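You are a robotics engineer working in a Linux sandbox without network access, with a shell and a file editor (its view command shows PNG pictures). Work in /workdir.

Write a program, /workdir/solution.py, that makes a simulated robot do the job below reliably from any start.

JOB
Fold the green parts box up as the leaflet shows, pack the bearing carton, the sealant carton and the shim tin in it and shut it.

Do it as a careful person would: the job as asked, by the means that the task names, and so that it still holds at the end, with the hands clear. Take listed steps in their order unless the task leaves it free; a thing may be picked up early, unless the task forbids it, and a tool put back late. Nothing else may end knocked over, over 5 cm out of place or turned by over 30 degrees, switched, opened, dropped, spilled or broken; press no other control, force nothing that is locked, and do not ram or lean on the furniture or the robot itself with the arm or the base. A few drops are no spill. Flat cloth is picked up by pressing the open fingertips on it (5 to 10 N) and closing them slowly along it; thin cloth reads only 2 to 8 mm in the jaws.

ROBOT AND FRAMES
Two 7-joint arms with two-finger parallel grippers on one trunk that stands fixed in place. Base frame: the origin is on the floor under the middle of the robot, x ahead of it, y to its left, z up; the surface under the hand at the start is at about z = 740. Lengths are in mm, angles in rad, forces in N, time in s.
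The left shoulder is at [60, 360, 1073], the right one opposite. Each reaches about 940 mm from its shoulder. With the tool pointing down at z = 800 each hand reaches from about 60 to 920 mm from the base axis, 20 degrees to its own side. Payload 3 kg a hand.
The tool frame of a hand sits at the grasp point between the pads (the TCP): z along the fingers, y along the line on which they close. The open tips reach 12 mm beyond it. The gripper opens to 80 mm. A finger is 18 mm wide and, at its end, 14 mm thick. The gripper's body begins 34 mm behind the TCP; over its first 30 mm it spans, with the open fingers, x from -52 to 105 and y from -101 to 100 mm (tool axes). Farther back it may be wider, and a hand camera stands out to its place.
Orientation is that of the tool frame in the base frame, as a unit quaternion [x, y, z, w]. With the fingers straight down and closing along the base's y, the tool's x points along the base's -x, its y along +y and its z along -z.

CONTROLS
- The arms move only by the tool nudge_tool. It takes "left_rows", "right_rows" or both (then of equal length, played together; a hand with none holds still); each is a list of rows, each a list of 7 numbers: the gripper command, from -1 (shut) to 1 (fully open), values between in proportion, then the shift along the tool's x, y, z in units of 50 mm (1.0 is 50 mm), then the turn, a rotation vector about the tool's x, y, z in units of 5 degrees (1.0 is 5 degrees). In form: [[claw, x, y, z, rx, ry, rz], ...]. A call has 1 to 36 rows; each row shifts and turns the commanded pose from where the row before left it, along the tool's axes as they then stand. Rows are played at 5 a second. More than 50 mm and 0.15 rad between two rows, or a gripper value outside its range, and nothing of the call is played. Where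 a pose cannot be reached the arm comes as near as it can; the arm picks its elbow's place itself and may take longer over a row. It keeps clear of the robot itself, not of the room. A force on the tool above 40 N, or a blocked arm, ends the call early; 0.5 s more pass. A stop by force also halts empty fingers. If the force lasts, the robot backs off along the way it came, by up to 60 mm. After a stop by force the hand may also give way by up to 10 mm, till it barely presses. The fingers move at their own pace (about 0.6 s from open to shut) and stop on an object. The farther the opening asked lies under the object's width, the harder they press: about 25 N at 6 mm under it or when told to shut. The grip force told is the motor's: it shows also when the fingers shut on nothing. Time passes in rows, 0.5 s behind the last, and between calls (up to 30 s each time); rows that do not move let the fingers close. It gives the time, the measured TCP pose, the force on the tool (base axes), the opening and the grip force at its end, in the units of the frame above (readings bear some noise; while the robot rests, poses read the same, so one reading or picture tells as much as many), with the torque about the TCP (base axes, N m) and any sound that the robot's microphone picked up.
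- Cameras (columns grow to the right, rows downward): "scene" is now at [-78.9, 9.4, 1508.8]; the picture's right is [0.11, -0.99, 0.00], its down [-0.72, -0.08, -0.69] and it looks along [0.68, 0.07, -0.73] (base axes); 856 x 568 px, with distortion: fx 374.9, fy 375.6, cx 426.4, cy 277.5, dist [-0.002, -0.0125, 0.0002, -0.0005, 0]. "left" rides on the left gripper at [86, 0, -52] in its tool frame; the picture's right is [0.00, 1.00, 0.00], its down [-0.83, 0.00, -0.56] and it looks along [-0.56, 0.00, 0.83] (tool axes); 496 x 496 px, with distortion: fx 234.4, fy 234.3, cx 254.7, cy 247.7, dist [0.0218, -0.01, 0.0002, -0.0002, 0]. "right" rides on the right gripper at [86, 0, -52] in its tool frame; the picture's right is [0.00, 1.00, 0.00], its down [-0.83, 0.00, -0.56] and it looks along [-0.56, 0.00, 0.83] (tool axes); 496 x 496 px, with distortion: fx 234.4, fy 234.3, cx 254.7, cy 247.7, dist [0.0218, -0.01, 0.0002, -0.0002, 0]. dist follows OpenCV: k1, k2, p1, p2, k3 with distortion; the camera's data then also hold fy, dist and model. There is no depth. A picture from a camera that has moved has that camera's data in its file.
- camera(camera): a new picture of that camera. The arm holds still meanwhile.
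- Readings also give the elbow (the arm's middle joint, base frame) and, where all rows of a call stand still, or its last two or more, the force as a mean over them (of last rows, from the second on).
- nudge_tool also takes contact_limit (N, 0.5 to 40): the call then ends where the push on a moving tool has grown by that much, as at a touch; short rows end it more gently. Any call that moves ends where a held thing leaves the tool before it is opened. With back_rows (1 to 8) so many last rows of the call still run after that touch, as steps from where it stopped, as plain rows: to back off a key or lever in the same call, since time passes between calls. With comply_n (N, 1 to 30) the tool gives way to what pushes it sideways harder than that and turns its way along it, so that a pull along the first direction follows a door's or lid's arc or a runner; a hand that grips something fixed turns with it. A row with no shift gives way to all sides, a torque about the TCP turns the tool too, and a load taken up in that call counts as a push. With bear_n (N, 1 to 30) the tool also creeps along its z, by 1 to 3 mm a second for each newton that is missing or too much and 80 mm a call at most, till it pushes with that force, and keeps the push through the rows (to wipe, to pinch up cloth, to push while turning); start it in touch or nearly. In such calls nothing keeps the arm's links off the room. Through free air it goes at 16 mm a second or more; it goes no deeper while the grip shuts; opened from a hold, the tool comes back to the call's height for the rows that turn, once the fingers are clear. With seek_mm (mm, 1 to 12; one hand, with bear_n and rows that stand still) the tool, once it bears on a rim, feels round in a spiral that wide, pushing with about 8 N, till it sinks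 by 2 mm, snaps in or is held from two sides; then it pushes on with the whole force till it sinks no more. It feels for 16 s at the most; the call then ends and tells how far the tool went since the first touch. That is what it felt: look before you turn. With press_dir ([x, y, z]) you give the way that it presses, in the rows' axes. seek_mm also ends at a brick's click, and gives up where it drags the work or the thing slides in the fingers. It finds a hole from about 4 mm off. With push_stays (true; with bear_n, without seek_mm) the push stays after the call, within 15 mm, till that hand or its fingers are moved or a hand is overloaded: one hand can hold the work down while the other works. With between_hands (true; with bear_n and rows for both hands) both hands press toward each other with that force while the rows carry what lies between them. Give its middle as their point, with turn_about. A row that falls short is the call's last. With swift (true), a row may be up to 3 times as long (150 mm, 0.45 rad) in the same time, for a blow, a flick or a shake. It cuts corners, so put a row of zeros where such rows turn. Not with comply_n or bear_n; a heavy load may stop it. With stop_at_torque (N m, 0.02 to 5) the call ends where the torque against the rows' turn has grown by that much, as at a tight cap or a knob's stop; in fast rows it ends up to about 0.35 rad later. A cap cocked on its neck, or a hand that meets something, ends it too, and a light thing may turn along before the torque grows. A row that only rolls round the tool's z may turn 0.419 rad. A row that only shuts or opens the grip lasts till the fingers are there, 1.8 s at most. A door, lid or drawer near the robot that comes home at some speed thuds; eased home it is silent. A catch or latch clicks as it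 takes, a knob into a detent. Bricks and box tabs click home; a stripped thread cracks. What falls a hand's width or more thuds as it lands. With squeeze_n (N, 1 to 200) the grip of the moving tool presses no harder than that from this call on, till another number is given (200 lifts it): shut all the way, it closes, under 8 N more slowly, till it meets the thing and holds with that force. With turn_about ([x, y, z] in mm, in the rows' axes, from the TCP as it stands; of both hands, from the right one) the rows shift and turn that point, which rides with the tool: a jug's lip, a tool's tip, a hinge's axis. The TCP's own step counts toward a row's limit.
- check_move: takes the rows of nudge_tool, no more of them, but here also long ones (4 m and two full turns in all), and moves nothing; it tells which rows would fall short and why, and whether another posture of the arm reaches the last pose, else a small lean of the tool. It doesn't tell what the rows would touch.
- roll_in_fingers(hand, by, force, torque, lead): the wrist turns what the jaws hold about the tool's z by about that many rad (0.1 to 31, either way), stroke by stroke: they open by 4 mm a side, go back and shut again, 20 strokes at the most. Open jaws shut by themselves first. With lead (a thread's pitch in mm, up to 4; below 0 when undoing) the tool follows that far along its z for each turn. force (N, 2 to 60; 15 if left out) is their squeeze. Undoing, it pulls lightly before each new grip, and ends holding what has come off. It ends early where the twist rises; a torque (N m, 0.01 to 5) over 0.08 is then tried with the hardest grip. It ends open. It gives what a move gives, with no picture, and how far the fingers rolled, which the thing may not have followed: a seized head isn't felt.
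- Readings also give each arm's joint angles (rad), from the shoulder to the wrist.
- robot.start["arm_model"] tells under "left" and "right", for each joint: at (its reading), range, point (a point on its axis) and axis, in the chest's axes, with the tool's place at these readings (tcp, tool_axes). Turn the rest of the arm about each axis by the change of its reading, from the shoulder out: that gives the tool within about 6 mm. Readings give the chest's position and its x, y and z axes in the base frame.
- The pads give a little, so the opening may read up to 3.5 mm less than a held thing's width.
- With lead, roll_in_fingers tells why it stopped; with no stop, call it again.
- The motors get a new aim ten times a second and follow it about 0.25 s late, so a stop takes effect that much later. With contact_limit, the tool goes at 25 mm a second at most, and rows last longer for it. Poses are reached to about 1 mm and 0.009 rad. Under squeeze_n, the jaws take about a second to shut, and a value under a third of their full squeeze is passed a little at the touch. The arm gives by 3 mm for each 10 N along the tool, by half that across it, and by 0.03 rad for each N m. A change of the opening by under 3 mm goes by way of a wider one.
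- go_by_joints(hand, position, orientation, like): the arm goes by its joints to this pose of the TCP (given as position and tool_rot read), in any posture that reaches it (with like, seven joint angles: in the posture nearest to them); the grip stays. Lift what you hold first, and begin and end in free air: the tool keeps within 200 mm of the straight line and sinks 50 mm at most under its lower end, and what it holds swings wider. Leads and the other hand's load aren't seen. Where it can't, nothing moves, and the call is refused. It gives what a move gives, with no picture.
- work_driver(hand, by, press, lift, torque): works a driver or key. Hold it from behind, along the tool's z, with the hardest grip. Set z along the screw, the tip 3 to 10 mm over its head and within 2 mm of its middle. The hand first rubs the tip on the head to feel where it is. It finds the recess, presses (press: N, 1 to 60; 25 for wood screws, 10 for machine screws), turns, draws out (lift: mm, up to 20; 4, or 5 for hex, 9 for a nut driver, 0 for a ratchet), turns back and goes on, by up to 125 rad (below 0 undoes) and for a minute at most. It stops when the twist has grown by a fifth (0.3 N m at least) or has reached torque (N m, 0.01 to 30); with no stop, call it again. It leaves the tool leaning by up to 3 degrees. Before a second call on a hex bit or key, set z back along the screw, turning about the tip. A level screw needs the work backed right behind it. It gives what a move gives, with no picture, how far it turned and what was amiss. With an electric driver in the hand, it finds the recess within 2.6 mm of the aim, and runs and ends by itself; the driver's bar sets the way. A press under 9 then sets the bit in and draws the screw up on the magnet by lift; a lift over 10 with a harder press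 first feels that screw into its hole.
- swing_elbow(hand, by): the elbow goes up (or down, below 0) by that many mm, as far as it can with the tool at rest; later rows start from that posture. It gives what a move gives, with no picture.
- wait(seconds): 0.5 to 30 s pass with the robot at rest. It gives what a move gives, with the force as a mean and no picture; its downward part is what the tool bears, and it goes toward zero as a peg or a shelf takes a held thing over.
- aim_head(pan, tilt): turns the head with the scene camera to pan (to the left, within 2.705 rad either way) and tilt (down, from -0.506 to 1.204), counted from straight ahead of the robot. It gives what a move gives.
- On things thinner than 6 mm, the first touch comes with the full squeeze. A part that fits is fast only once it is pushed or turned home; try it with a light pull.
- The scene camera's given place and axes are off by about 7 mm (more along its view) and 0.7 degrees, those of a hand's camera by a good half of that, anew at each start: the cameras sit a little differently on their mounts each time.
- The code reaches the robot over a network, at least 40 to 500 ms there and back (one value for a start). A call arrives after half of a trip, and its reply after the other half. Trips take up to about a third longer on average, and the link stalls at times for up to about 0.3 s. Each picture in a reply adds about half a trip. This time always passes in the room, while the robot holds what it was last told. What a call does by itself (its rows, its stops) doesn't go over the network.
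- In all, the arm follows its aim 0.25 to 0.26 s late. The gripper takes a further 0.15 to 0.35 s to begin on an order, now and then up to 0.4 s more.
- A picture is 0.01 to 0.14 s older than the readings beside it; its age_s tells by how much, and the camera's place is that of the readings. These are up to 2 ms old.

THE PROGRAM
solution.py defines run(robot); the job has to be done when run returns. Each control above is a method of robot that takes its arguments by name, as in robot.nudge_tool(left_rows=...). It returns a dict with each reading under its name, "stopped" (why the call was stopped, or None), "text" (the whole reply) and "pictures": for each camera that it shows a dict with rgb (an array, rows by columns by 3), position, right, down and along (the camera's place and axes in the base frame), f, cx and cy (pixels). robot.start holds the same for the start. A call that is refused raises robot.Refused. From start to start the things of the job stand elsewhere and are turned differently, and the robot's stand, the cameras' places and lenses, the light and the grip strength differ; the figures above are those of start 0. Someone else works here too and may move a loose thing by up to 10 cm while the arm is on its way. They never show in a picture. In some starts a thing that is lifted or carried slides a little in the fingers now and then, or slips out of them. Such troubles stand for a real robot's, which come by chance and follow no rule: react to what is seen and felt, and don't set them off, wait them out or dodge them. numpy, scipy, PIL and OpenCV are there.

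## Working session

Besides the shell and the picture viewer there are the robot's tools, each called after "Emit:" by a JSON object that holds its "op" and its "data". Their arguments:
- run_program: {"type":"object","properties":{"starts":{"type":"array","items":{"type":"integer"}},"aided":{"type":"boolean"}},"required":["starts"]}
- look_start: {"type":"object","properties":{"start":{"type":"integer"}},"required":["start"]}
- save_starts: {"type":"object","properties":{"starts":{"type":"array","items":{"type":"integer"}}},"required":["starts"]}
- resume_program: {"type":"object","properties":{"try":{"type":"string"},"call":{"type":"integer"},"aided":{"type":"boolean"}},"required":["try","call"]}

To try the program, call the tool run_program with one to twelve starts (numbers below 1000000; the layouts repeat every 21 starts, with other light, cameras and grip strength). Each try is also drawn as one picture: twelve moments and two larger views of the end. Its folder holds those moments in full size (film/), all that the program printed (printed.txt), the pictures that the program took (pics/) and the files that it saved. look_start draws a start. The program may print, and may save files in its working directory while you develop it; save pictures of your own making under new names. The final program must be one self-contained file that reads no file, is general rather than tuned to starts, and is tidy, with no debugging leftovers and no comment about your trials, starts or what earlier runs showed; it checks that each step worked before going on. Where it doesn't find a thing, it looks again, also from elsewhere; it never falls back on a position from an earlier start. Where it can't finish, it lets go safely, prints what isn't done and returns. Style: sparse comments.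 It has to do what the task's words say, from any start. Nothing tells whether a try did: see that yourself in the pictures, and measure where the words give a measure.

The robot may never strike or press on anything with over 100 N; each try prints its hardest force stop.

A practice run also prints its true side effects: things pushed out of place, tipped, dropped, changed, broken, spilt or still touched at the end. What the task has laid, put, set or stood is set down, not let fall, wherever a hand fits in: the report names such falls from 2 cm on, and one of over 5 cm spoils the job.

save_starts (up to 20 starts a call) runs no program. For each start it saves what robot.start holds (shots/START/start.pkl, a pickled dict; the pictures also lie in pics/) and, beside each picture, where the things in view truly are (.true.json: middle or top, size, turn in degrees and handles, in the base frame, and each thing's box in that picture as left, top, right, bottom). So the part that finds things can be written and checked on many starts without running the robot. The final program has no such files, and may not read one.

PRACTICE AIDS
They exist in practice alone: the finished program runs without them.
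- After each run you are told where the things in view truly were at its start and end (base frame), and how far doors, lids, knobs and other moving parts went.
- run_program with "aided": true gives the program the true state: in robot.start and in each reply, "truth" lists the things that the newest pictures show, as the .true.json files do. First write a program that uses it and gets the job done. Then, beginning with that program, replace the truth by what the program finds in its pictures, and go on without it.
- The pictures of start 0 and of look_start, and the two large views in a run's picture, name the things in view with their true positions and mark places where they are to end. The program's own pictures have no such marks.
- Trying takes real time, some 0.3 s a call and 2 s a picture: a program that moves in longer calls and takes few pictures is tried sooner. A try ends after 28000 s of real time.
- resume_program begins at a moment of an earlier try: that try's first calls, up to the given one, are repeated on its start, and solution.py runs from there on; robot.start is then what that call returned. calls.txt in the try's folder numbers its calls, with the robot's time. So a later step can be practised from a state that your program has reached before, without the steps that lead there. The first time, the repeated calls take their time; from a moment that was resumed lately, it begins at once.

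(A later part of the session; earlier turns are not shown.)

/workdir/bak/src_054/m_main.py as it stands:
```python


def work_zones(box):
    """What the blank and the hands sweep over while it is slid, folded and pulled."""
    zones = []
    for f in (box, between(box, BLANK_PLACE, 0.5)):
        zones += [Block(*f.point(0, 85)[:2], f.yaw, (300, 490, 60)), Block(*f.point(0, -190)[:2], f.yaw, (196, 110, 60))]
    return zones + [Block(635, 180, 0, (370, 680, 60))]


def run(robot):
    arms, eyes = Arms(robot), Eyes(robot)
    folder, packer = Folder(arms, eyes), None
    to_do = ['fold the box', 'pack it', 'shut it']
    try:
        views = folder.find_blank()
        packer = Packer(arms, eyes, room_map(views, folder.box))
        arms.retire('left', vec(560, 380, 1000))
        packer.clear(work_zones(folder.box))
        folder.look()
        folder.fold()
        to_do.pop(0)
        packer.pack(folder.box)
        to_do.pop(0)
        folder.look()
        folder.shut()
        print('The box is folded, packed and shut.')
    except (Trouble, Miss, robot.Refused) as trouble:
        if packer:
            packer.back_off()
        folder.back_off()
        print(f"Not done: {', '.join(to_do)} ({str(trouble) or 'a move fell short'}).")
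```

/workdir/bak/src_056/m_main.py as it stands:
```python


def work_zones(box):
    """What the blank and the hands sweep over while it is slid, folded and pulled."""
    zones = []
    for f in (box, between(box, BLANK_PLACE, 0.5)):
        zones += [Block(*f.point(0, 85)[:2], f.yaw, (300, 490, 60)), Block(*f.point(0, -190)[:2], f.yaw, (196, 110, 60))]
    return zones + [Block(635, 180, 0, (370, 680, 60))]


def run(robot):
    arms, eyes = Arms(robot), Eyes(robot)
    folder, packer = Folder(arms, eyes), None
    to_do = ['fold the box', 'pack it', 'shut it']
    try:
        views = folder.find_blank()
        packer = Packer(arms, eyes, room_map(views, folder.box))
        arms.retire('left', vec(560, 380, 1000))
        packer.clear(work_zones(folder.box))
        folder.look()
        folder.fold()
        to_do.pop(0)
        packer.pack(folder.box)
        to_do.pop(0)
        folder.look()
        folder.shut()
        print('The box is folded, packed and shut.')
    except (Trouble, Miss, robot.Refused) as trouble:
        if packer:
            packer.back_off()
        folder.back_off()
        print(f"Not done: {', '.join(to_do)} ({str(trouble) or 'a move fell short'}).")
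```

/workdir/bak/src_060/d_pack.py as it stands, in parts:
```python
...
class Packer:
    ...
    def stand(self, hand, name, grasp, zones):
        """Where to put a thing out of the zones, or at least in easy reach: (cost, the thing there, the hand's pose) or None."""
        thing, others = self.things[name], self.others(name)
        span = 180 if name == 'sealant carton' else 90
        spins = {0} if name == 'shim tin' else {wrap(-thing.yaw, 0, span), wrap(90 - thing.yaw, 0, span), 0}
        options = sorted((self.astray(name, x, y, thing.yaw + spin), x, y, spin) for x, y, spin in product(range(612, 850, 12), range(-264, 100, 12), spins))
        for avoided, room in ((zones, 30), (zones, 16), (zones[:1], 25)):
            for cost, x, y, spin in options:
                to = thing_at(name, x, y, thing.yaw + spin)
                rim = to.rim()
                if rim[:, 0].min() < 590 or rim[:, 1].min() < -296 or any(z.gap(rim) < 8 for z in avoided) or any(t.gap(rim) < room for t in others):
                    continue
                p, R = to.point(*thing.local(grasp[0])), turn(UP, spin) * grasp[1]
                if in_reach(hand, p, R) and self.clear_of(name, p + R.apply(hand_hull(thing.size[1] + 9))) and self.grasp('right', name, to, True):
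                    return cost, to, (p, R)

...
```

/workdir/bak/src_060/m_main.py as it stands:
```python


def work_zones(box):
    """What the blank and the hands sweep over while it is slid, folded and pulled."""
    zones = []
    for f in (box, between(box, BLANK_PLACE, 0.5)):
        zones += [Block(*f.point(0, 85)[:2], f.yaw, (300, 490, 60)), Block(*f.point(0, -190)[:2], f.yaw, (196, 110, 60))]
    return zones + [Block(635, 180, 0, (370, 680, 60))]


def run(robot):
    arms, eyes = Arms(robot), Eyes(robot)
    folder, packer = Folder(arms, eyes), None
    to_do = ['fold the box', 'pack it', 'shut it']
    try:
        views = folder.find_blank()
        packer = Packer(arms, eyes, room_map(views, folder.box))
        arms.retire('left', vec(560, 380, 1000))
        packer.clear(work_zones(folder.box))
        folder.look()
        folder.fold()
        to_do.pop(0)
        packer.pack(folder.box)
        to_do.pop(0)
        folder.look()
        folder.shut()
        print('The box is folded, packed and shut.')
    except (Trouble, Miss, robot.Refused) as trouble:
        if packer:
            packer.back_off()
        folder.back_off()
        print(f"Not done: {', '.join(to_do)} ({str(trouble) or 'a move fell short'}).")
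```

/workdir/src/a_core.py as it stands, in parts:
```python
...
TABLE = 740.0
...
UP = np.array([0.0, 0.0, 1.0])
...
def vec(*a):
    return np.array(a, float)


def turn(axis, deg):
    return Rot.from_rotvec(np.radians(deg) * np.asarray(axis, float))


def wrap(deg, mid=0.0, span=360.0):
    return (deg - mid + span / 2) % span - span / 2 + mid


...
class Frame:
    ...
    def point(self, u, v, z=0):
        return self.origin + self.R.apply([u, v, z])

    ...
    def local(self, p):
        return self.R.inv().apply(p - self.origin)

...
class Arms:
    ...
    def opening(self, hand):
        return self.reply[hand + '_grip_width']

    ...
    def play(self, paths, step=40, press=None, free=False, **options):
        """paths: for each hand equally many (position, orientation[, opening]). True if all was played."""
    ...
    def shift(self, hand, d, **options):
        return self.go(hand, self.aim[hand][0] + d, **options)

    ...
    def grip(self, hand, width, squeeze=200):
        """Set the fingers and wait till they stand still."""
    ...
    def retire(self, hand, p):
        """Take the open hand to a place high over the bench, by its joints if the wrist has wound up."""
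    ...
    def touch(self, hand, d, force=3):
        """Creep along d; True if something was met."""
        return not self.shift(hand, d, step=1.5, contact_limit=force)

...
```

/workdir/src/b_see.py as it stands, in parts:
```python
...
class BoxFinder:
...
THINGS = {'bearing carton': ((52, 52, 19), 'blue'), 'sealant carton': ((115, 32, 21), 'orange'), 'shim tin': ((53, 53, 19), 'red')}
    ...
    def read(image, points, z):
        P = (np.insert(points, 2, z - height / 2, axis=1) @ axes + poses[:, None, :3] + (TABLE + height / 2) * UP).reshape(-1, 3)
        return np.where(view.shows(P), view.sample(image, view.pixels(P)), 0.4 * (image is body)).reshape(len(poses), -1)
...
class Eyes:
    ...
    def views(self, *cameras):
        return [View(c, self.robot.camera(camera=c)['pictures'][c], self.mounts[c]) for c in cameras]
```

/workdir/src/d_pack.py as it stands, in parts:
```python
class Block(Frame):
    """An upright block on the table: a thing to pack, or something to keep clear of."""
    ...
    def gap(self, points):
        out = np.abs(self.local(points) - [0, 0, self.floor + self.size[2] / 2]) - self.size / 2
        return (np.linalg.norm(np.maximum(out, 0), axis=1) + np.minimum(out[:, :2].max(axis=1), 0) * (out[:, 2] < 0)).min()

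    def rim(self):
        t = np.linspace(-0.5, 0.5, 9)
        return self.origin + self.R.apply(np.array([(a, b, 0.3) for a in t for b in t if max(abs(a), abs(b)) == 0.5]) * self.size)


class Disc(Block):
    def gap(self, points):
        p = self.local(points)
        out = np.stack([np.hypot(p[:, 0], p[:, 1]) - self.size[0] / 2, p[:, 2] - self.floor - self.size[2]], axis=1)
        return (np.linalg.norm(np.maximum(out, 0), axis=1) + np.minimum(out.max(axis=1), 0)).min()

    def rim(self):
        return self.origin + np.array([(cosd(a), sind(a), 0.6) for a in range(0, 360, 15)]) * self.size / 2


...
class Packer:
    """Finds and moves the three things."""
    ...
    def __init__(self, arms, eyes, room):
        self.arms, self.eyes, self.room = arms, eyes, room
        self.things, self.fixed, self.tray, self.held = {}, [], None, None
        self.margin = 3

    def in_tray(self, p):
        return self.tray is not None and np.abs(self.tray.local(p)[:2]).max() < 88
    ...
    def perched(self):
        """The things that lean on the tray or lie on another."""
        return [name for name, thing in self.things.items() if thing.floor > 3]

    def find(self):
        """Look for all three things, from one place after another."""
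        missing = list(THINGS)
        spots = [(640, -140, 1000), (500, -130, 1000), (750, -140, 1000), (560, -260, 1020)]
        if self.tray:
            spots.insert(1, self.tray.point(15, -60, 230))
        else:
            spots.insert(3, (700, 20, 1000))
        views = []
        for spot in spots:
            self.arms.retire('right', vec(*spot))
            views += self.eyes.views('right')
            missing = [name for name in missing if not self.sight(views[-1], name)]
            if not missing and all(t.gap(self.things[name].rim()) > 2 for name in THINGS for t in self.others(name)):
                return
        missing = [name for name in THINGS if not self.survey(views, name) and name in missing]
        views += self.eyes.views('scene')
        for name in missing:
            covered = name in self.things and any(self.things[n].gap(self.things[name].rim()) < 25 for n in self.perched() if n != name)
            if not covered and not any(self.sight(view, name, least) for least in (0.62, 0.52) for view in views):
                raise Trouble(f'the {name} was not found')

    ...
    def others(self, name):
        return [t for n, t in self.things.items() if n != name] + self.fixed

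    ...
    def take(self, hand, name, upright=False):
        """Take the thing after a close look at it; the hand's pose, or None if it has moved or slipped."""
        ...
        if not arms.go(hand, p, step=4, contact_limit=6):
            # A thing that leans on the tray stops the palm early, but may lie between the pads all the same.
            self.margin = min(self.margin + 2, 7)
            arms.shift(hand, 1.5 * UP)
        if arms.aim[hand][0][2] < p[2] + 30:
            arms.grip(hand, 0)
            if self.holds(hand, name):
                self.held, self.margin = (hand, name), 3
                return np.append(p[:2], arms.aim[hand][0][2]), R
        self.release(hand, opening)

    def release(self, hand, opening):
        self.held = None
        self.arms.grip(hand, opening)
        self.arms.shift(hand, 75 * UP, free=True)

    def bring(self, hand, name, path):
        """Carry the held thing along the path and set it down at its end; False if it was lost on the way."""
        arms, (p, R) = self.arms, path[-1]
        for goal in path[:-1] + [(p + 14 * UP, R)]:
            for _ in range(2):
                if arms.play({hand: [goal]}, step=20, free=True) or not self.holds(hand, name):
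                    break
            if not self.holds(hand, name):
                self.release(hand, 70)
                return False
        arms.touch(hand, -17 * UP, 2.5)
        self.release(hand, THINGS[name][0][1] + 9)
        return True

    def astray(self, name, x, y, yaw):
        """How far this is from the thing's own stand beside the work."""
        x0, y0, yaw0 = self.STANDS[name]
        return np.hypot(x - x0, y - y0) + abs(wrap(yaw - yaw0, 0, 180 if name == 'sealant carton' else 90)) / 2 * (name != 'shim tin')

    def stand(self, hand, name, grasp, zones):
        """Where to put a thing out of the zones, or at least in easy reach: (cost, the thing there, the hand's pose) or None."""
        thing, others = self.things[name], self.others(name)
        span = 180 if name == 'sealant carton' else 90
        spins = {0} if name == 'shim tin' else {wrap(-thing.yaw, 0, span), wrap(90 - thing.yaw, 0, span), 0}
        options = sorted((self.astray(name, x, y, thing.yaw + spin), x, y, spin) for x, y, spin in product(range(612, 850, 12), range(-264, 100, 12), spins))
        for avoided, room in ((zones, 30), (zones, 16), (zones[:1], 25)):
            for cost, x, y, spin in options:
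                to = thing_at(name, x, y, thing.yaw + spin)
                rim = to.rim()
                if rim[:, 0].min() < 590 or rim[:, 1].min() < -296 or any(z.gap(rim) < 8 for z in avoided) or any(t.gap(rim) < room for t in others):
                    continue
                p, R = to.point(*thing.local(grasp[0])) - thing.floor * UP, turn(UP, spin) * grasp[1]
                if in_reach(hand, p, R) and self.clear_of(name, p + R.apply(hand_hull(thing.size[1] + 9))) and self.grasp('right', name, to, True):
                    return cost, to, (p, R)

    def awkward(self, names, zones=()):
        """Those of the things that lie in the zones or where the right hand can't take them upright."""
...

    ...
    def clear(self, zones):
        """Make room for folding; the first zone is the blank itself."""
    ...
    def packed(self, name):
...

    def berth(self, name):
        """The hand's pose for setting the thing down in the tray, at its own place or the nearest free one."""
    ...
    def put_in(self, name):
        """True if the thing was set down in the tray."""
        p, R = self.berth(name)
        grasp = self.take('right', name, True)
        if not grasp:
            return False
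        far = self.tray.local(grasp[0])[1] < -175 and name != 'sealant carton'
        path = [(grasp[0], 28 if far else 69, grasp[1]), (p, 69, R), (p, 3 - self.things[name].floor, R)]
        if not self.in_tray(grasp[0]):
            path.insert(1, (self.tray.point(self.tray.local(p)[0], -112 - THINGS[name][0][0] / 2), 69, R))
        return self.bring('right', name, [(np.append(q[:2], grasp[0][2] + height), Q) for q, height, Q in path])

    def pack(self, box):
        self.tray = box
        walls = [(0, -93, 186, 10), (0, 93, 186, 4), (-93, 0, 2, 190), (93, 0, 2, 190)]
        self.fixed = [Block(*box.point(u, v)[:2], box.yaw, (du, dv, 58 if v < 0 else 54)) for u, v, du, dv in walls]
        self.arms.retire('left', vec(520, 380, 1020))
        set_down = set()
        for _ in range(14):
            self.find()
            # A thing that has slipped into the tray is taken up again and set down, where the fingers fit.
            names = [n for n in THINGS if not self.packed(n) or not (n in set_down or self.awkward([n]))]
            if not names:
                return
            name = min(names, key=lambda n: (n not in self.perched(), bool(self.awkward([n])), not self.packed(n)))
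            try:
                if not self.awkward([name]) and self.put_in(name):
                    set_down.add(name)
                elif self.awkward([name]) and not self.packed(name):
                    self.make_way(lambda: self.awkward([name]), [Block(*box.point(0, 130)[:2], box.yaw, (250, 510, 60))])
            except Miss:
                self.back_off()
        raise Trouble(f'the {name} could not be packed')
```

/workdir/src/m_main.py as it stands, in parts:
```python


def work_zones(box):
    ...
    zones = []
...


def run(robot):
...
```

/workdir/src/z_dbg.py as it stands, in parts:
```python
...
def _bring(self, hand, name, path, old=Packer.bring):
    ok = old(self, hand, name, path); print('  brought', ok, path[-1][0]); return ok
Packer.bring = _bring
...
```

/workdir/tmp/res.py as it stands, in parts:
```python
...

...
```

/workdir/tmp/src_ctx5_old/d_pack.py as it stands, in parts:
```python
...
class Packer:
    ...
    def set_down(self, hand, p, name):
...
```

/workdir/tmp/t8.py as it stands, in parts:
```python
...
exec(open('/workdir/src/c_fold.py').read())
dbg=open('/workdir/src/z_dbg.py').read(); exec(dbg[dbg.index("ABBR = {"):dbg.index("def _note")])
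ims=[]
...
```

```bash
cd /workdir; sed -i 's/(0, 93, 186, 4), (-93, 0, 2, 190), (93, 0, 2, 190)/(0, 96, 186, 10), (-97, 0, 10, 190), (97, 0, 10, 190)/' src/d_pack.py tmp/t31.py tmp/t32.py; python3 tmp/t31.py | grep -v '^ *-\?[0-9]* *$' | paste - - - | head -50
cat > tmp/e8.py <<'EOF'
import builtins
def print(*a, **k):
    with open('dbg.txt', 'a') as f: builtins.print(*a, **k, file=f)
def say(*a):
    print(*a); builtins.print(*a)
PLAN = {}
def _slip(self, hand, name, path, old=Packer.bring):
    if name not in PLAN or len(path) < 4: return old(self, hand, name, path)
    v = PLAN.pop(name); arms = self.arms
    for (a, Ra), (b, Rb) in zip(path, path[1:]):
        arms.play({hand: [(a, Ra)]}, step=20, free=True)
        va, vb = self.tray.local(a)[1], self.tray.local(b)[1]
        if va < v <= vb:
            t = (v - va) / (vb - va)
            arms.play({hand: [(a + t * (b - a), Ra * Rot.from_rotvec(t * (Ra.inv() * Rb).as_rotvec()))]}, step=20, free=True)
            break
    self.release(hand, 70)
    DBG['truth'] = {}; self.eyes.views('right', 'scene'); T = DBG['truth'].get(name, {})
    say('  t%.0f DROP' % arms.reply['t'], name[:4], v, T and (self.tray.local(vec(*T['centre'])), T.get('yaw'), T.get('tilt')))
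    return False
Packer.bring = _slip
def _take2(self, hand, name, *a, old=Packer.take):
    g = old(self, hand, name, *a); LOG.append(name[:2] + ('+' if g else '-')); return g
Packer.take = _take2
LOG = []
def unpack(arms, packer):
    for name in list(THINGS)[::-1]:
        packer.find()
        if packer.astray(name, *packer.things[name].origin[:2], packer.things[name].yaw) < 15: continue
        g = packer.take('right', name, True)
        if not g: say('cannot unpack', name); raise Trouble
        x, y, yaw = packer.STANDS[name]; t = packer.things[name]
        R = turn(UP, wrap(yaw - t.yaw, 0, 180 if name[1] == 'e' and name[0] == 's' else 90) * (name != 'shim tin')) * g[1]
        z = g[0][2] - t.floor
        Packer.bring(packer, 'right', name, [(g[0] + 72 * UP, g[1]), (vec(x, y, z + 72), R), (vec(x, y, z), R)])
def test(arms, eyes, folder, fit, packer):
    box = folder.box; packer.tray = box
    walls = [(0, -93, 186, 10), (0, 96, 186, 10), (-97, 0, 10, 190), (97, 0, 10, 190)]
    packer.fixed = [Block(*box.point(u, v)[:2], box.yaw, (du, dv, 58 if v < 0 else 54)) for u, v, du, dv in walls]
    arms.retire('left', vec(520, 380, 1020))
    for vs in DROPS:
        unpack(arms, packer); LOG.clear()
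        PLAN.update({n: v for n, v in zip(THINGS, vs) if v is not None})
        packer.pack(box)
        DBG['truth'] = {}; eyes.views('right', 'scene'); T = DBG['truth']
        say('t%.0f' % arms.reply['t'], vs, ' '.join(LOG), [(box.local(vec(*T[n]['centre'])).round().tolist(), T[n].get('tilt')) for n in THINGS if n in T], T['green parts box']['centre'], T['green parts box']['yaw'])
DROPS = [(-60, -150, -60), (-120, -120, -120), (-80, -60, -80), (-105, -105, -105), (-93, -80, -93)]
EOF
python3 tmp/res.py 049_start18 3 tmp/e8.py
```

```text
shim tin 0	  60 .....ooooooooooo.....	  48 .....ooooooooooo.....
  36 ...ooooooooooooooo...	  24 ooooooooooooooooooooo	  12 ooooooooooooooooooooo
   0 ooooooooooooooooooooo	 -12 ooooooooooooooooooooo	 -24 ooooooooooooooooooooo
 -36 ...ooooooooooooooo...	 -48 .....ooooooooooo.....	 -60 .....ooooooooooo.....
bearing carton 0	  60 .....ooooooooooo.....	  48 .....ooooooooooo.....
  36 .....ooooooooooo.....	  24 ooooooooooooooooooooo	  12 ooooooooooooooooooooo
   0 ooooooooooooooooooooo	 -12 ooooooooooooooooooooo	 -24 ooooooooooooooooooooo
 -36 .....ooooooooooo.....	 -48 .....ooooooooooo.....	 -60 .....ooooooooooo.....
bearing carton 30	  48   ..ooooooooooooo..  	  36   ..ooooooooooooo..  
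  24   ooooooooooooooooo  	  12   ooooooooooooooooo  	   0   ooooooooooooooooo  
 -12   ooooooooooooooooo  	 -24   ooooooooooooooooo  	 -36   ..ooooooooooooo..  
 -48   ..ooooooooooooo..  	bearing carton 45	  48   .................  
  36   .ooooooooooooooo.  	  24   .ooooooooooooooo.  	  12   .ooooooooooooooo.  
   0   .ooooooooooooooo.  	 -12   .ooooooooooooooo.  	 -24   .ooooooooooooooo.  
 -36   .ooooooooooooooo.  	 -48   .................  	sealant carton 90
  24 ...ooooooooooooooo...	  12 ...ooooooooooooooo...	   0 ...ooooooooooooooo...
 -12 ...ooooooooooooooo...	 -24 ...ooooooooooooooo...	sealant carton 60
  24    ooooooooooooooo   	  12    ooooooooooooooo   	   0    ooooooooooooooo   
 -12    ooooooooooooooo   	 -24    ooooooooooooooo   	sealant carton 0
  60      ...........     	  48      ...........     	  36      ooooooooooo     
  24      ooooooooooo     	  12      ooooooooooo     	   0      ooooooooooo     
 -12      ooooooooooo     	 -24      ooooooooooo     	 -36      ooooooooooo     
 -48      ...........     	 -60      ...........     	
049_start18 ['478', '1244.6', 's', 'nudge_tool']
```

Emit:
{"op": "resume_program", "data": {"try": "049_start18", "call": 478, "aided": true}}

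```text
start 18: the program ran to its end; ended at 2614 s after 449 calls; force stops 0; side effects: sb sealant was dropped, not set down; sealant carton was let fall 7 cm into its place; picture: runs/063_start18/film.png
truly, at the start (base frame, mm): green parts box middle [662.0, 396.0, 741.0], turned -1.0 degrees; bearing carton middle [882.0, -38.0, 749.0], turned 172.0 degrees; green parts box inside top [662.0, 397.0, 743.0], turned -1.0 degrees; sealant carton middle [604.0, -45.0, 750.0], turned -19.0 degrees; shim tin middle [777.0, 24.0, 749.0], turned -44.0 degrees; green parts box left front ear middle [543.0, 275.0, 741.0], turned to -0.0 degrees (shut 90.0, open 0.0); green parts box left side middle [544.0, 397.0, 741.0], turned to 0.0 degrees (shut 90.0, open 0.0); green parts box front wall middle [661.0, 272.0, 741.0], turned to -0.0 degrees (shut 90.0, open 0.0); green parts box wall top middle [660.0, 243.0, 741.0], turned to -0.0 degrees (shut 90.0, open 0.0); green parts box left back ear middle [546.0, 520.0, 741.0], turned to 0.0 degrees (shut 90.0, open 0.0); green parts box inner wall middle [660.0, 213.0, 741.0], turned to -0.0 degrees (shut 90.0, open 0.0); green parts box back wall middle [664.0, 519.0, 741.0], turned to -0.0 degrees (shut 90.0, open 0.0); green parts box right front ear middle [779.0, 271.0, 741.0], turned to -0.0 degrees (shut 90.0, open 0.0); green parts box right side middle [781.0, 394.0, 741.0], turned to 0.0 degrees (shut 90.0, open 0.0)
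truly, at the end (base frame, mm): green parts box middle [642.0, -35.0, 741.0], turned -3.0 degrees; bearing carton middle [556.0, -204.0, 766.0], turned -99.0 degrees; green parts box inside top [642.0, -33.0, 743.0], turned -3.0 degrees; sealant carton middle [674.0, -168.0, 783.0], turned -93.0 degrees; shim tin middle [792.0, -243.0, 749.0], turned 27.0 degrees; green parts box wall top middle [638.0, -128.0, 795.0], turned to 78.2 degrees (shut 90.0, open 0.0); green parts box front wall middle [638.0, -131.0, 768.0], turned to 89.6 degrees (shut 90.0, open 0.0); green parts box inner wall middle [638.0, -124.0, 770.0], turned to 100.8 degrees (shut 90.0, open 0.0); green parts box left side middle [550.0, -31.0, 768.0], turned to 89.3 degrees (shut 90.0, open 0.0); green parts box lid flap middle [655.0, 268.0, 887.0], turned to 43.8 degrees (shut 90.0, open 0.0); green parts box right side middle [734.0, -39.0, 768.0], turned to 88.6 degrees (shut 90.0, open 0.0); green parts box left lid wing middle [563.0, 181.0, 837.0], turned to 87.1 degrees (shut 90.0, open 0.0); green parts box left back ear middle [584.0, 64.0, 768.0], turned to 84.3 degrees (shut 90.0, open 0.0); selector rail middle [576.0, -475.0, 759.0], turned -90.0 degrees; selector rail middle [620.0, -475.0, 759.0], turned -90.0 degrees; selector rail middle [664.0, -475.0, 759.0], turned -90.0 degrees
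truly, parts that move: green parts box left front ear turns from 90 (shut) to 0 (open) degrees: -0 at the start, -0 to 89.6 on the way, 89.6 at the end; green parts box left side turns from 90 (shut) to 0 (open) degrees: 0 at the start, 0 to 89.3 on the way, 89.3 at the end; green parts box front wall turns from 90 (shut) to 0 (open) degrees: -0 at the start, -0 to 89.6 on the way, 89.6 at the end; green parts box wall top turns from 90 (shut) to 0 (open) degrees: -0 at the start, -0 to 78.4 on the way, 78.2 at the end; green parts box left back ear turns from 90 (shut) to 0 (open) degrees: 0 at the start, 0 to 84.5 on the way, 84.3 at the end; green parts box inner wall turns from 90 (shut) to 0 (open) degrees: -0 at the start, -0 to 100.8 on the way, 100.8 at the end; green parts box back wall turns from 90 (shut) to 0 (open) degrees: -0 at the start, -0 to 32.8 on the way, 31.9 at the end; green parts box right front ear turns from 90 (shut) to 0 (open) degrees: -0 at the start, -0 to 89.9 on the way, 89.9 at the end
  t1383 DROP bear -60 (array([-29.1, -63.6,  27. ]), -93.0, 41)
  t1486 DROP seal -150 (array([  32. , -159.5,   10. ]), -94.0, 0)
  t1549 DROP shim -60 (array([-28.2, -62.6,  28. ]), 5.0, 42)
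t1627 (-60, -150, -60) be+ be+ se+ se+ sh+ sh+ [([-30.0, 21.0, 12.0], 0), ([39.0, -2.0, 13.0], 0), ([-28.0, -44.0, 12.0], 0)] [642.0, -35.0, 741.0] -3.0
  t1758 DROP bear -120 (array([ -30. , -142.8,   26. ]), -93.0, 90)
  t2003 DROP seal -120 (array([  40.3, -126. ,   45. ]), -93.0, 40)
```

```bash
cd /workdir; cat runs/063_start18/dbg.txt | cut -c1-200; ls runs/063_start18/pics | wc -l;  ls runs/063_start18/pics | tail -5; cat runs/063_start18/printed.txt
```

```text
t1270 take shim right [609.1 -69.6 763.5] lean [-0. -0.] 52.6
  brought True [ 792.  -240.   760.5]
t1307 take seal right [680.4 -36.3 763.5] lean [-0. -0.] 31.9
  brought True [ 708.  -228.   760.5]
t1341 take bear right [611.9  -3.5 763.5] lean [-0. -0.] 51.5
  brought True [ 624.  -240.   760.5]
t1375 take bear right [ 624.1 -240.5  760.5] lean [-0. -0.] 51.9
  t1383 DROP bear -60 (array([-29.1, -63.6,  27. ]), -93.0, 41)
  off bearing carton [3.8 0.9 4.7]
  survey bear True [607.4 -98.3  20.5  90.5] ([608.0, -97.0, 767.0], -93.0, 41)
  survey seal True [ 706.6 -232.5    0.    89.1] ([707.0, -232.0, 750.0], -90.0, 0)
  survey shim True [ 790.6 -243.5    0.    29. ] ([791.0, -243.0, 749.0], -17.0, 0)
t1447 take bear right [607.4 -98.3 781. ] lean [-0. -0.] 51.6
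  brought True [613.2  -2.5 763.5]
t1478 take seal right [ 706.3 -230.2  760.5] lean [-0. -0.] 31.6
  t1486 DROP seal -150 (array([  32. , -159.5,   10. ]), -94.0, 0)
t1507 take seal right [ 663.1 -193.6  760.5] lean [-0. -0.] 31.6
  brought True [680.5 -36.1 763.5]
t1540 take shim right [ 792.7 -239.7  760.5] lean [-0. -0.] 52.2
  t1549 DROP shim -60 (array([-28.2, -62.6,  28. ]), 5.0, 42)
  unseen shim tin 0.59 [609.0, -96.0, 768.0]
  unseen shim tin 0.70 [609.0, -96.0, 768.0]
  unseen shim tin 0.52 [609.0, -96.0, 768.0]
  unseen shim tin 0.35 [609.0, -96.0, 768.0]
  unseen shim tin 0.37 [609.0, -96.0, 768.0]
  survey bear True [613.3 -10.5   3.   86.7] ([612.0, -12.0, 752.0], -95.0, 0)
  survey seal True [681.2 -37.5   3.   86.8] ([679.0, -39.0, 753.0], -93.0, 0)
  survey shim True [611.4 -94.4  15.7  -6. ] ([609.0, -96.0, 768.0], 5.0, 42)
t1613 take shim right [611.4 -94.4 776.2] lean [-0. -0.] 54.3
  brought True [609.7 -68.4 763.5]
t1627 (-60, -150, -60) be+ be+ se+ se+ sh+ sh+ [([-30.0, 21.0, 12.0], 0), ([39.0, -2.0, 13.0], 0), ([-28.0, -44.0, 12.0], 0)] [642.0, -35.0, 741.0] -3.0
t1651 take shim right [610.6 -73.7 763.5] lean [-0. -0.] 52.4
  brought True [ 792.  -240.   760.5]
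t1687 take seal right [678.8 -35.8 763.5] lean [-0. -0.] 31.6
  brought True [ 708.  -228.   760.5]
t1719 take bear right [612.1 -11.4 763.5] lean [-0. -0.] 51.4
  brought True [ 624.  -240.   760.5]
t1751 take bear right [ 623.5 -237.4  760.5] lean [-0. -0.] 51.5
  t1758 DROP bear -120 (array([ -30. , -142.8,   26. ]), -93.0, 90)
  unseen bearing carton 0.46 [603.0, -176.0, 766.0]
  unseen bearing carton 0.47 [603.0, -176.0, 766.0]
  unseen bearing carton 0.50 [603.0, -176.0, 766.0]
  unseen bearing carton 0.00 [603.0, -176.0, 766.0]
  unseen bearing carton 0.52 [603.0, -176.0, 766.0]
  survey bear True [ 606.2 -165.5   28.7  116.2] ([603.0, -176.0, 766.0], -93.0, 90)
  survey seal True [ 707.6 -230.8    0.    89.5] ([708.0, -231.0, 750.0], -90.0, 0)
  survey shim True [ 791.4 -243.7    0.    -7.1] ([792.0, -243.0, 749.0], 27.0, 0)
t1826 take bear right None 63.8
t1840 take bear right None 76.4
  unseen bearing carton 0.48 [637.0, -195.0, 766.0]
  unseen bearing carton 0.53 [637.0, -195.0, 766.0]
  unseen bearing carton 0.55 [637.0, -195.0, 766.0]
  unseen bearing carton 0.42 [637.0, -195.0, 766.0]
  unseen bearing carton 0.51 [637.0, -195.0, 766.0]
  survey bear True [ 643.7 -186.4   24.8  130.6] ([637.0, -195.0, 766.0], -108.0, 90)
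  survey seal True [ 707.9 -231.     0.    89.4] ([708.0, -231.0, 750.0], -90.0, 0)
  survey shim True [ 791.8 -244.1    0.     0.8] ([792.0, -243.0, 749.0], 27.0, 0)
t1907 take bear right None 76.2
  unseen bearing carton 0.48 [620.0, -199.0, 766.0]
  unseen bearing carton 0.63 [620.0, -199.0, 766.0]
  unseen bearing carton 0.61 [620.0, -199.0, 766.0]
  unseen bearing carton 0.41 [620.0, -199.0, 766.0]
  unseen bearing carton 0.51 [620.0, -199.0, 766.0]
  survey bear True [ 619.5 -185.5   21.5  132.7] ([620.0, -199.0, 766.0], 45.0, 90)
  survey seal True [ 707.8 -230.8    0.    89.2] ([708.0, -231.0, 750.0], -90.0, 0)
  survey shim True [ 791.9 -243.9    0.    14.8] ([792.0, -243.0, 749.0], 27.0, 0)
t1972 take bear right None 76.2
  unseen bearing carton 0.45 [612.0, -192.0, 766.0]
  unseen bearing carton 0.54 [612.0, -192.0, 766.0]
  off bearing carton [14.2 -2.3 -8.8]
t1995 take seal right [ 707.5 -228.5  760.5] lean [-0. -0.] 31.8
  t2003 DROP seal -120 (array([  40.3, -126. ,   45. ]), -93.0, 40)
  unseen bearing carton 0.47 [612.0, -192.0, 766.0]
  off sealant carton [ 21.2   1.3 -23.7]
  unseen bearing carton 0.56 [612.0, -192.0, 766.0]
  off bearing carton [14.3 -1.1 -3.3]
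  survey bear True [ 604.6 -183.3   28.3   41.5] ([612.0, -192.0, 766.0], 52.0, 90)
  survey seal True [ 674.2 -162.2   35.6   86. ] ([674.0, -163.0, 785.0], -93.0, 40)
  survey shim True [ 791.8 -244.1    0.   -14.2] ([792.0, -243.0, 749.0], 27.0, 0)
t2069 take bear right None 75.3
  unseen bearing carton 0.45 [605.0, -183.0, 766.0]
  off sealant carton [ 20.4   1.6 -23.9]
  unseen bearing carton 0.51 [605.0, -183.0, 766.0]
  unseen bearing carton 0.69 [605.0, -183.0, 766.0]
  unseen bearing carton 0.35 [605.0, -183.0, 766.0]
  unseen bearing carton 0.51 [605.0, -183.0, 766.0]
  survey bear True [ 597.  -173.5   29.9  115.2] ([605.0, -183.0, 766.0], 46.0, 90)
  survey seal True [ 674.4 -162.4   34.6   85.7] ([674.0, -163.0, 785.0], -93.0, 40)
  survey shim True [ 792.  -243.8    0.    -1.8] ([792.0, -243.0, 749.0], 27.0, 0)
t2135 take bear right None 76.2
  unseen bearing carton 0.51 [597.0, -220.0, 766.0]
  off sealant carton [ 17.4   0.6 -19.4]
  unseen bearing carton 0.57 [597.0, -220.0, 766.0]
  off bearing carton [ 12.3  -6.  -21.2]
  survey bear True [ 586.1 -214.4   29.3   50. ] ([597.0, -220.0, 766.0], 72.0, 90)
  survey seal True [ 673.8 -167.8   33.5   85.9] ([674.0, -168.0, 783.0], -93.0, 36)
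  survey shim True [ 792.5 -244.2    0.   -10.6] ([792.0, -243.0, 749.0], 27.0, 0)
t2202 take bear right None 76.5
  unseen bearing carton 0.48 [590.0, -214.0, 766.0]
  unseen sealant carton 0.71 [674.0, -168.0, 783.0]
  unseen bearing carton 0.55 [590.0, -214.0, 766.0]
  unseen sealant carton 0.66 [674.0, -168.0, 783.0]
  off bearing carton [ 10.9  -4.9 -33.7]
  unseen sealant carton 0.63 [674.0, -168.0, 783.0]
  unseen sealant carton 0.72 [674.0, -168.0, 783.0]
  unseen sealant carton 0.61 [674.0, -168.0, 783.0]
  survey bear True [ 578.2 -207.5   32.   -78.9] ([590.0, -214.0, 766.0], 171.0, 90)
  survey seal True [ 673.5 -167.6   34.4   85.9] ([674.0, -168.0, 783.0], -93.0, 36)
  survey shim True [ 791.6 -244.     0.     4.9] ([792.0, -243.0, 749.0], 27.0, 0)
t2277 take bear right None 75.8
  unseen bearing carton 0.50 [583.0, -231.0, 766.0]
  unseen sealant carton 0.72 [674.0, -168.0, 783.0]
  unseen bearing carton 0.49 [583.0, -231.0, 766.0]
  unseen sealant carton 0.66 [674.0, -168.0, 783.0]
  unseen bearing carton 0.53 [583.0, -231.0, 766.0]
  unseen sealant carton 0.59 [674.0, -168.0, 783.0]
  unseen bearing carton 0.00 [583.0, -231.0, 766.0]
  off sealant carton [ 3.8  0.1 -5.1]
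  unseen bearing carton 0.48 [583.0, -231.0, 766.0]
  survey bear True [ 573.  -240.4   27.6  -56.3] ([583.0, -231.0, 766.0], 95.0, 90)
  survey seal True [ 673.7 -168.    33.7   85.7] ([674.0, -168.0, 783.0], -93.0, 36)
  survey shim True [ 792.  -244.1    0.   -10.4] ([792.0, -243.0, 749.0], 27.0, 0)
t2348 take bear right None 76.1
  unseen bearing carton 0.45 [591.0, -206.0, 766.0]
  off sealant carton [ 18.8   0.4 -21. ]
  unseen bearing carton 0.49 [591.0, -206.0, 766.0]
  unseen bearing carton 0.66 [591.0, -206.0, 766.0]
  unseen bearing carton 0.00 [591.0, -206.0, 766.0]
  unseen bearing carton 0.53 [591.0, -206.0, 766.0]
  survey bear True [ 581.  -209.2   30.6   86.5] ([591.0, -206.0, 766.0], -89.0, 90)
  survey seal True [ 673.8 -167.8   34.2   85.9] ([674.0, -168.0, 783.0], -93.0, 36)
  survey shim True [ 792.6 -244.4    0.   -22.1] ([792.0, -243.0, 749.0], 27.0, 0)
t2413 take bear right None 76.5
  unseen bearing carton 0.46 [582.0, -206.0, 766.0]
  off sealant carton [ 19.5   0.2 -21.4]
  unseen bearing carton 0.49 [582.0, -206.0, 766.0]
  unseen bearing carton 0.67 [582.0, -206.0, 766.0]
  unseen bearing carton 0.00 [582.0, -206.0, 766.0]
  unseen bearing carton 0.52 [582.0, -206.0, 766.0]
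  survey bear True [ 571.  -208.5   30.6   82.7] ([582.0, -206.0, 766.0], -92.0, 90)
  survey seal True [ 673.8 -167.8   33.7   85.9] ([674.0, -168.0, 783.0], -93.0, 36)
  survey shim True [ 792.4 -244.4    0.    12.1] ([792.0, -243.0, 749.0], 27.0, 0)
t2481 take bear right None 75.9
  unseen bearing carton 0.46 [573.0, -204.0, 766.0]
  off sealant carton [ 19.6   0.4 -21.3]
  unseen bearing carton 0.49 [573.0, -204.0, 766.0]
  unseen bearing carton 0.66 [573.0, -204.0, 766.0]
  unseen bearing carton 0.00 [573.0, -204.0, 766.0]
  unseen bearing carton 0.46 [573.0, -204.0, 766.0]
  survey bear True [ 563.9 -204.5   34.   -85.1] ([573.0, -204.0, 766.0], -93.0, 90)
  survey seal True [ 673.6 -167.6   34.4   85.7] ([674.0, -168.0, 783.0], -93.0, 36)
  survey shim True [ 792.1 -243.9    0.   -24.2] ([792.0, -243.0, 749.0], 27.0, 0)
t2548 take bear right None 76.6
  unseen bearing carton 0.49 [566.0, -205.0, 766.0]
  off sealant carton [ 18.4   0.2 -20.8]
  unseen bearing carton 0.50 [566.0, -205.0, 766.0]
  unseen bearing carton 0.58 [566.0, -205.0, 766.0]
  unseen bearing carton 0.00 [566.0, -205.0, 766.0]
  unseen bearing carton 0.45 [566.0, -205.0, 766.0]
  survey bear True [ 554.4 -205.5   33.6  -19.2] ([566.0, -205.0, 766.0], -74.0, 90)
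  survey seal True [ 674.  -167.7   32.9   85.4] ([674.0, -168.0, 783.0], -93.0, 36)
  survey shim True [ 791.8 -243.9    0.    30. ] ([792.0, -243.0, 749.0], 27.0, 0)
t2614 take bear right None 76.5
ENDED Trouble('the bearing carton could not be packed')
246
979_right.png
981_right.json
981_right.png
982_scene.json
982_scene.png
  t1383 DROP bear -60 (array([-29.1, -63.6,  27. ]), -93.0, 41)
  t1486 DROP seal -150 (array([  32. , -159.5,   10. ]), -94.0, 0)
  t1549 DROP shim -60 (array([-28.2, -62.6,  28. ]), 5.0, 42)
t1627 (-60, -150, -60) be+ be+ se+ se+ sh+ sh+ [([-30.0, 21.0, 12.0], 0), ([39.0, -2.0, 13.0], 0), ([-28.0, -44.0, 12.0], 0)] [642.0, -35.0, 741.0] -3.0
  t1758 DROP bear -120 (array([ -30. , -142.8,   26. ]), -93.0, 90)
  t2003 DROP seal -120 (array([  40.3, -126. ,   45. ]), -93.0, 40)
```

View /workdir/runs/063_start18/film.png

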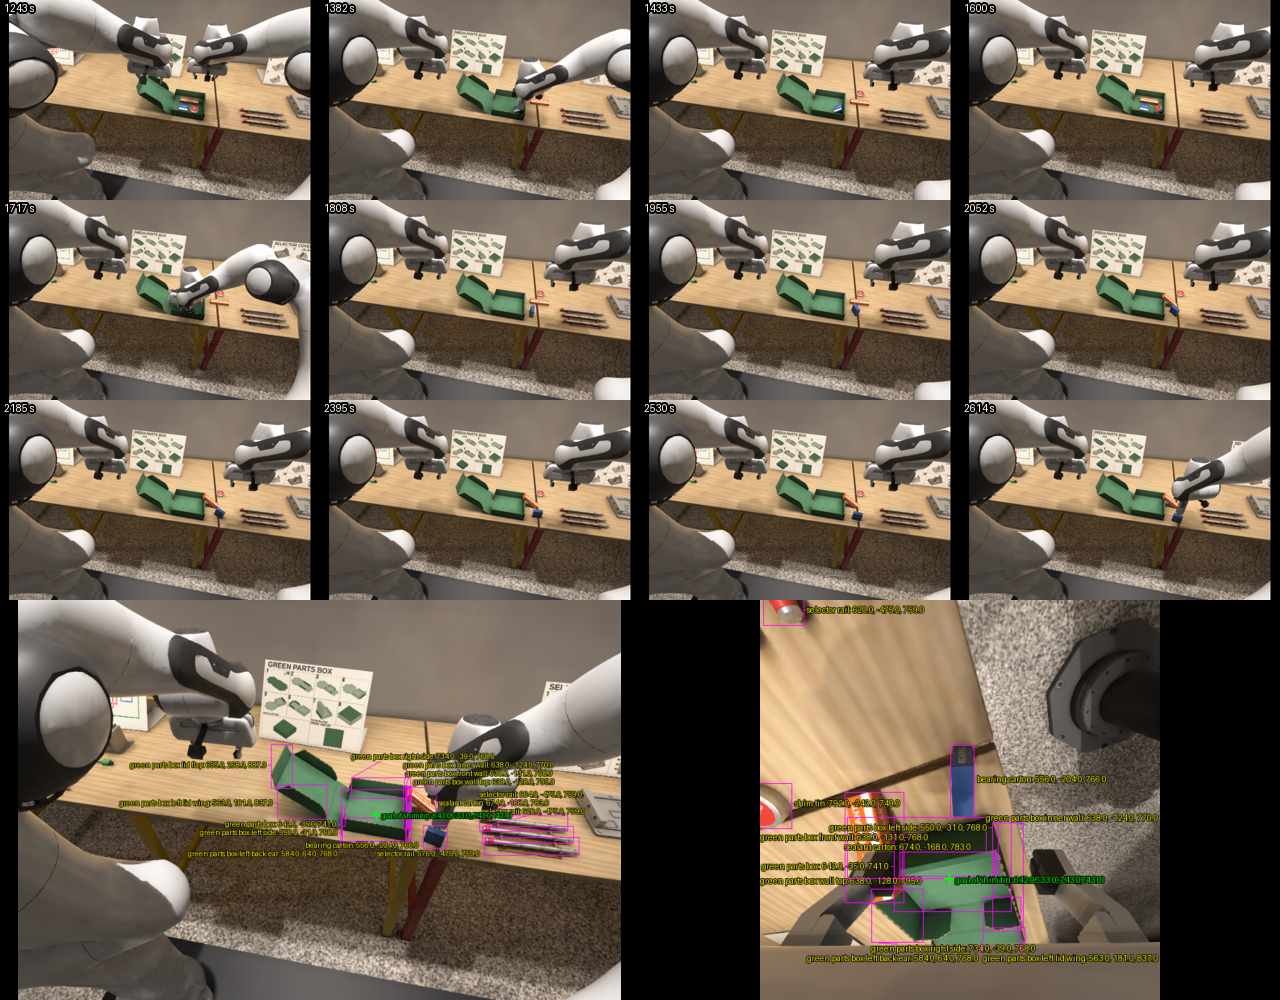

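```bash
cd /workdir; python3 - <<'EOF'
p='src/d_pack.py'; s=open(p).read()
def rep(a,b):
    global s
    assert s.count(a)==1,(a,s.count(a)); s=s.replace(a,b)
rep("""        self.margin = 3

    def in_tray""","""        self.margin, self.mishap = 3, False

    def in_tray""")
rep("""            if not missing and all(t.gap(self.things[name].rim()) > 2 for name in THINGS for t in self.others(name)):
""","""            if not (missing or self.mishap) and all(t.gap(self.things[name].rim()) > 2 for name in THINGS for t in self.others(name)):
""")
rep("""        arms = self.arms
        for attempt in range(2):
            thought""","""        arms, self.mishap = self.arms, True
        for attempt in range(2):
            thought""")
rep("""                return np.append(p[:2], arms.aim[hand][0][2]), R
        self.release(hand, opening)
""","""                return np.append(p[:2], arms.aim[hand][0][2]), R
            if abs(arms.opening(hand) - THINGS[name][0][2]) < 4:
                self.lay_flat(hand)
        self.release(hand, max(opening, arms.width[hand]))

    def lay_flat(self, hand):
        \"\"\"Tip over the thing that stands on its edge between the fingers, toward free room.\"\"\"
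        p, R = self.arms.aim[hand]
        way, room = R.apply([0, 1, 0]), self.tray.origin if self.in_tray(p) else vec(700, -230, TABLE)
        self.arms.grip(hand, 70)
        self.arms.shift(hand, 50 * way * np.sign(way @ (room - p)), step=4, contact_limit=6)
""")
rep("""        arms.touch(hand, -17 * UP, 2.5)
        self.release(hand, THINGS[name][0][1] + 9)
        return True
""","""        arms.touch(hand, -(17 + self.things[name].floor) * UP, 2.5)
        self.release(hand, THINGS[name][0][1] + 9)
        self.mishap = name in self.perched()
        return True
""")
rep("to.point(*thing.local(grasp[0])) - thing.floor * UP,","to.point(*thing.local(grasp[0])),")
rep("""(p, 69, R), (p, 3 - self.things[name].floor, R)]""","""(p, 69, R), (p, 0 if self.things[name].floor else 3, R)]""")
rep('''        """True if the thing was set down in the tray."""
        p, R = self.berth(name)
        grasp = self.take('right', name, True)
        if not grasp:
            return False
''','''        p, R = self.berth(name)
        grasp = self.take('right', name, True)
        if not grasp:
            return
''')
rep("""        return self.bring('right', name, [(np.append""","""        self.bring('right', name, [(np.append""")
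rep('''set it down at its end; False if it was lost on the way."""''','''set it down at its end, unless it is lost on the way."""''')
rep("""                self.release(hand, 70)
                return False
""","""                return self.release(hand, 70)
""")
rep("""        self.mishap = name in self.perched()
        return True
""","""        self.mishap = name in self.perched()
""")
rep("""                if not self.awkward([name]) and self.put_in(name):
                    set_down.add(name)
                elif self.awkward([name]) and not self.packed(name):
""","""                if not self.awkward([name]):
                    self.put_in(name)
                    if not self.mishap:
                        set_down.add(name)
                else:
""")
open(p,'w').write(s)
p='src/z_dbg.py'; s=open(p).read()
rep("ok = old(self, hand, name, path); print('  brought', ok, path[-1][0]); return ok","old(self, hand, name, path); print('  brought', not self.mishap, path[-1][0])")
open(p,'w').write(s)
EOF
sed -n '/def pack(self/,$p' src/d_pack.py
```

```text
    def pack(self, box):
        self.tray = box
        walls = [(0, -93, 186, 10), (0, 96, 186, 10), (-97, 0, 10, 190), (97, 0, 10, 190)]
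        self.fixed = [Block(*box.point(u, v)[:2], box.yaw, (du, dv, 58 if v < 0 else 54)) for u, v, du, dv in walls]
        self.arms.retire('left', vec(520, 380, 1020))
        set_down = set()
        for _ in range(14):
            self.find()
            # A thing that has slipped into the tray is taken up again and set down, where the fingers fit.
            names = [n for n in THINGS if not self.packed(n) or not (n in set_down or self.awkward([n]))]
            if not names:
                return
            name = min(names, key=lambda n: (n not in self.perched(), bool(self.awkward([n])), not self.packed(n)))
            try:
                if not self.awkward([name]):
                    self.put_in(name)
                    if not self.mishap:
                        set_down.add(name)
                else:
                    self.make_way(lambda: self.awkward([name]), [Block(*box.point(0, 130)[:2], box.yaw, (250, 510, 60))])
            except Miss:
                self.back_off()
        raise Trouble(f'the {name} could not be packed')
```

```bash
cd /workdir; sed -i 's/^DROPS = .*/DROPS = [(-120, -120, -120), (-80, -60, -80), (-105, -105, -105), (-93, -80, -93)]/' tmp/e8.py; python3 - <<'EOF'
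p='/workdir/tmp/e8.py'; s=open(p).read()
s=s.replace("""        packer.pack(box)
""","""        try: packer.pack(box)
        except Trouble as e: say('TROUBLE', e); raise
""")
open(p,'w').write(s)
EOF
python3 tmp/res.py 049_start18 3 tmp/e8.py; python3 tmp/mock.py 3
```

```text
049_start18 ['478', '1244.6', 's', 'nudge_tool']
3 The box is folded, packed and shut.
    295 869 9s ['ra0', 'ri35', 'ra0', 'ra0', 'ri0'] []
```

Emit:
{"op": "resume_program", "data": {"try": "049_start18", "call": 478, "aided": true}}

```text
start 18: the program ran to its end; ended at 2767 s after 511 calls; force stops 0; side effects: shim tin was let fall 4 cm into its place; picture: runs/064_start18/film.png
truly, at the start (base frame, mm): green parts box middle [662.0, 396.0, 741.0], turned -1.0 degrees; bearing carton middle [882.0, -38.0, 749.0], turned 172.0 degrees; green parts box inside top [662.0, 397.0, 743.0], turned -1.0 degrees; sealant carton middle [604.0, -45.0, 750.0], turned -19.0 degrees; shim tin middle [777.0, 24.0, 749.0], turned -44.0 degrees; green parts box left front ear middle [543.0, 275.0, 741.0], turned to -0.0 degrees (shut 90.0, open 0.0); green parts box left side middle [544.0, 397.0, 741.0], turned to 0.0 degrees (shut 90.0, open 0.0); green parts box front wall middle [661.0, 272.0, 741.0], turned to -0.0 degrees (shut 90.0, open 0.0); green parts box wall top middle [660.0, 243.0, 741.0], turned to -0.0 degrees (shut 90.0, open 0.0); green parts box left back ear middle [546.0, 520.0, 741.0], turned to 0.0 degrees (shut 90.0, open 0.0); green parts box inner wall middle [660.0, 213.0, 741.0], turned to -0.0 degrees (shut 90.0, open 0.0); green parts box back wall middle [664.0, 519.0, 741.0], turned to -0.0 degrees (shut 90.0, open 0.0); green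 parts box right front ear middle [779.0, 271.0, 741.0], turned to -0.0 degrees (shut 90.0, open 0.0); green parts box right side middle [781.0, 394.0, 741.0], turned to 0.0 degrees (shut 90.0, open 0.0)
truly, at the end (base frame, mm): green parts box middle [641.0, -26.0, 741.0], turned 0.0 degrees; bearing carton middle [613.0, -4.0, 752.0], turned 177.0 degrees; green parts box inside top [641.0, -25.0, 743.0], turned 0.0 degrees; sealant carton middle [682.0, -39.0, 753.0], turned -93.0 degrees; shim tin middle [607.0, -101.0, 770.0], turned 0.0 degrees; green parts box lid flap middle [641.0, 281.0, 880.0], turned to 43.7 degrees (shut 90.0, open 0.0); green parts box left lid wing middle [553.0, 188.0, 834.0], turned to 87.1 degrees (shut 90.0, open 0.0); green parts box wall top middle [641.0, -120.0, 795.0], turned to 78.2 degrees (shut 90.0, open 0.0); green parts box front wall middle [641.0, -123.0, 768.0], turned to 89.6 degrees (shut 90.0, open 0.0); green parts box inner wall middle [641.0, -116.0, 770.0], turned to 100.8 degrees (shut 90.0, open 0.0); green parts box lid middle [641.0, 196.0, 814.0], turned to -0.6 degrees (shut 90.0, open 0.0); selector rail middle [576.0, -475.0, 759.0], turned -90.0 degrees; green parts box right lid wing middle [726.0, 188.0, 833.0], turned to 95.9 degrees (shut 90.0, open 0.0); selector rail middle [620.0, -475.0, 759.0], turned -90.0 degrees; green parts box left side middle [549.0, -26.0, 768.0], turned to 88.6 degrees (shut 90.0, open 0.0); selector rail middle [664.0, -475.0, 759.0], turned -90.0 degrees
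truly, parts that move: green parts box left front ear turns from 90 (shut) to 0 (open) degrees: -0 at the start, -0 to 89.7 on the way, 89.6 at the end; green parts box left side turns from 90 (shut) to 0 (open) degrees: 0 at the start, 0 to 89.3 on the way, 88.6 at the end; green parts box front wall turns from 90 (shut) to 0 (open) degrees: -0 at the start, -0 to 89.6 on the way, 89.6 at the end; green parts box wall top turns from 90 (shut) to 0 (open) degrees: -0 at the start, -0 to 78.4 on the way, 78.2 at the end; green parts box left back ear turns from 90 (shut) to 0 (open) degrees: 0 at the start, 0 to 84.5 on the way, 82.9 at the end; green parts box inner wall turns from 90 (shut) to 0 (open) degrees: -0 at the start, -0 to 100.8 on the way, 100.8 at the end; green parts box back wall turns from 90 (shut) to 0 (open) degrees: -0 at the start, -0 to 32.8 on the way, 30.3 at the end; green parts box right front ear turns from 90 (shut) to 0 (open) degrees: -0 at the start, -0 to 89.9 on the way, 89.9 at the end
  t1381 DROP bear -120 (array([ -27. , -142.6,   26. ]), 86.0, 90)
  t1665 DROP shim -120 (array([ -29. , -123.7,    9. ]), 9.0, 0)
  t1882 DROP seal -120 (array([  34.5, -131.3,   39. ]), -91.0, 32)
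t2150 (-120, -120, -120) be+ be- be- be- sh+ be+ be+ se+ se+ se+ sh+ sh+ [([-33.0, 27.0, 12.0], 0), ([37.0, -4.0, 13.0], 0), ([-30.0, -39.0, 12.0], 0)] [643.0, -26.0, 741.0] 1.0
  t2287 DROP bear -80 (array([-29. , -85.6,  67. ]), 177.0, 12)
  t2474 DROP seal -60 (array([ 42.3, -51.8,  48. ]), -90.0, 40)
  t2660 DROP shim -80 (array([-29.9, -67.7,  30. ]), 0.0, 90)
TROUBLE the shim tin was not found
```

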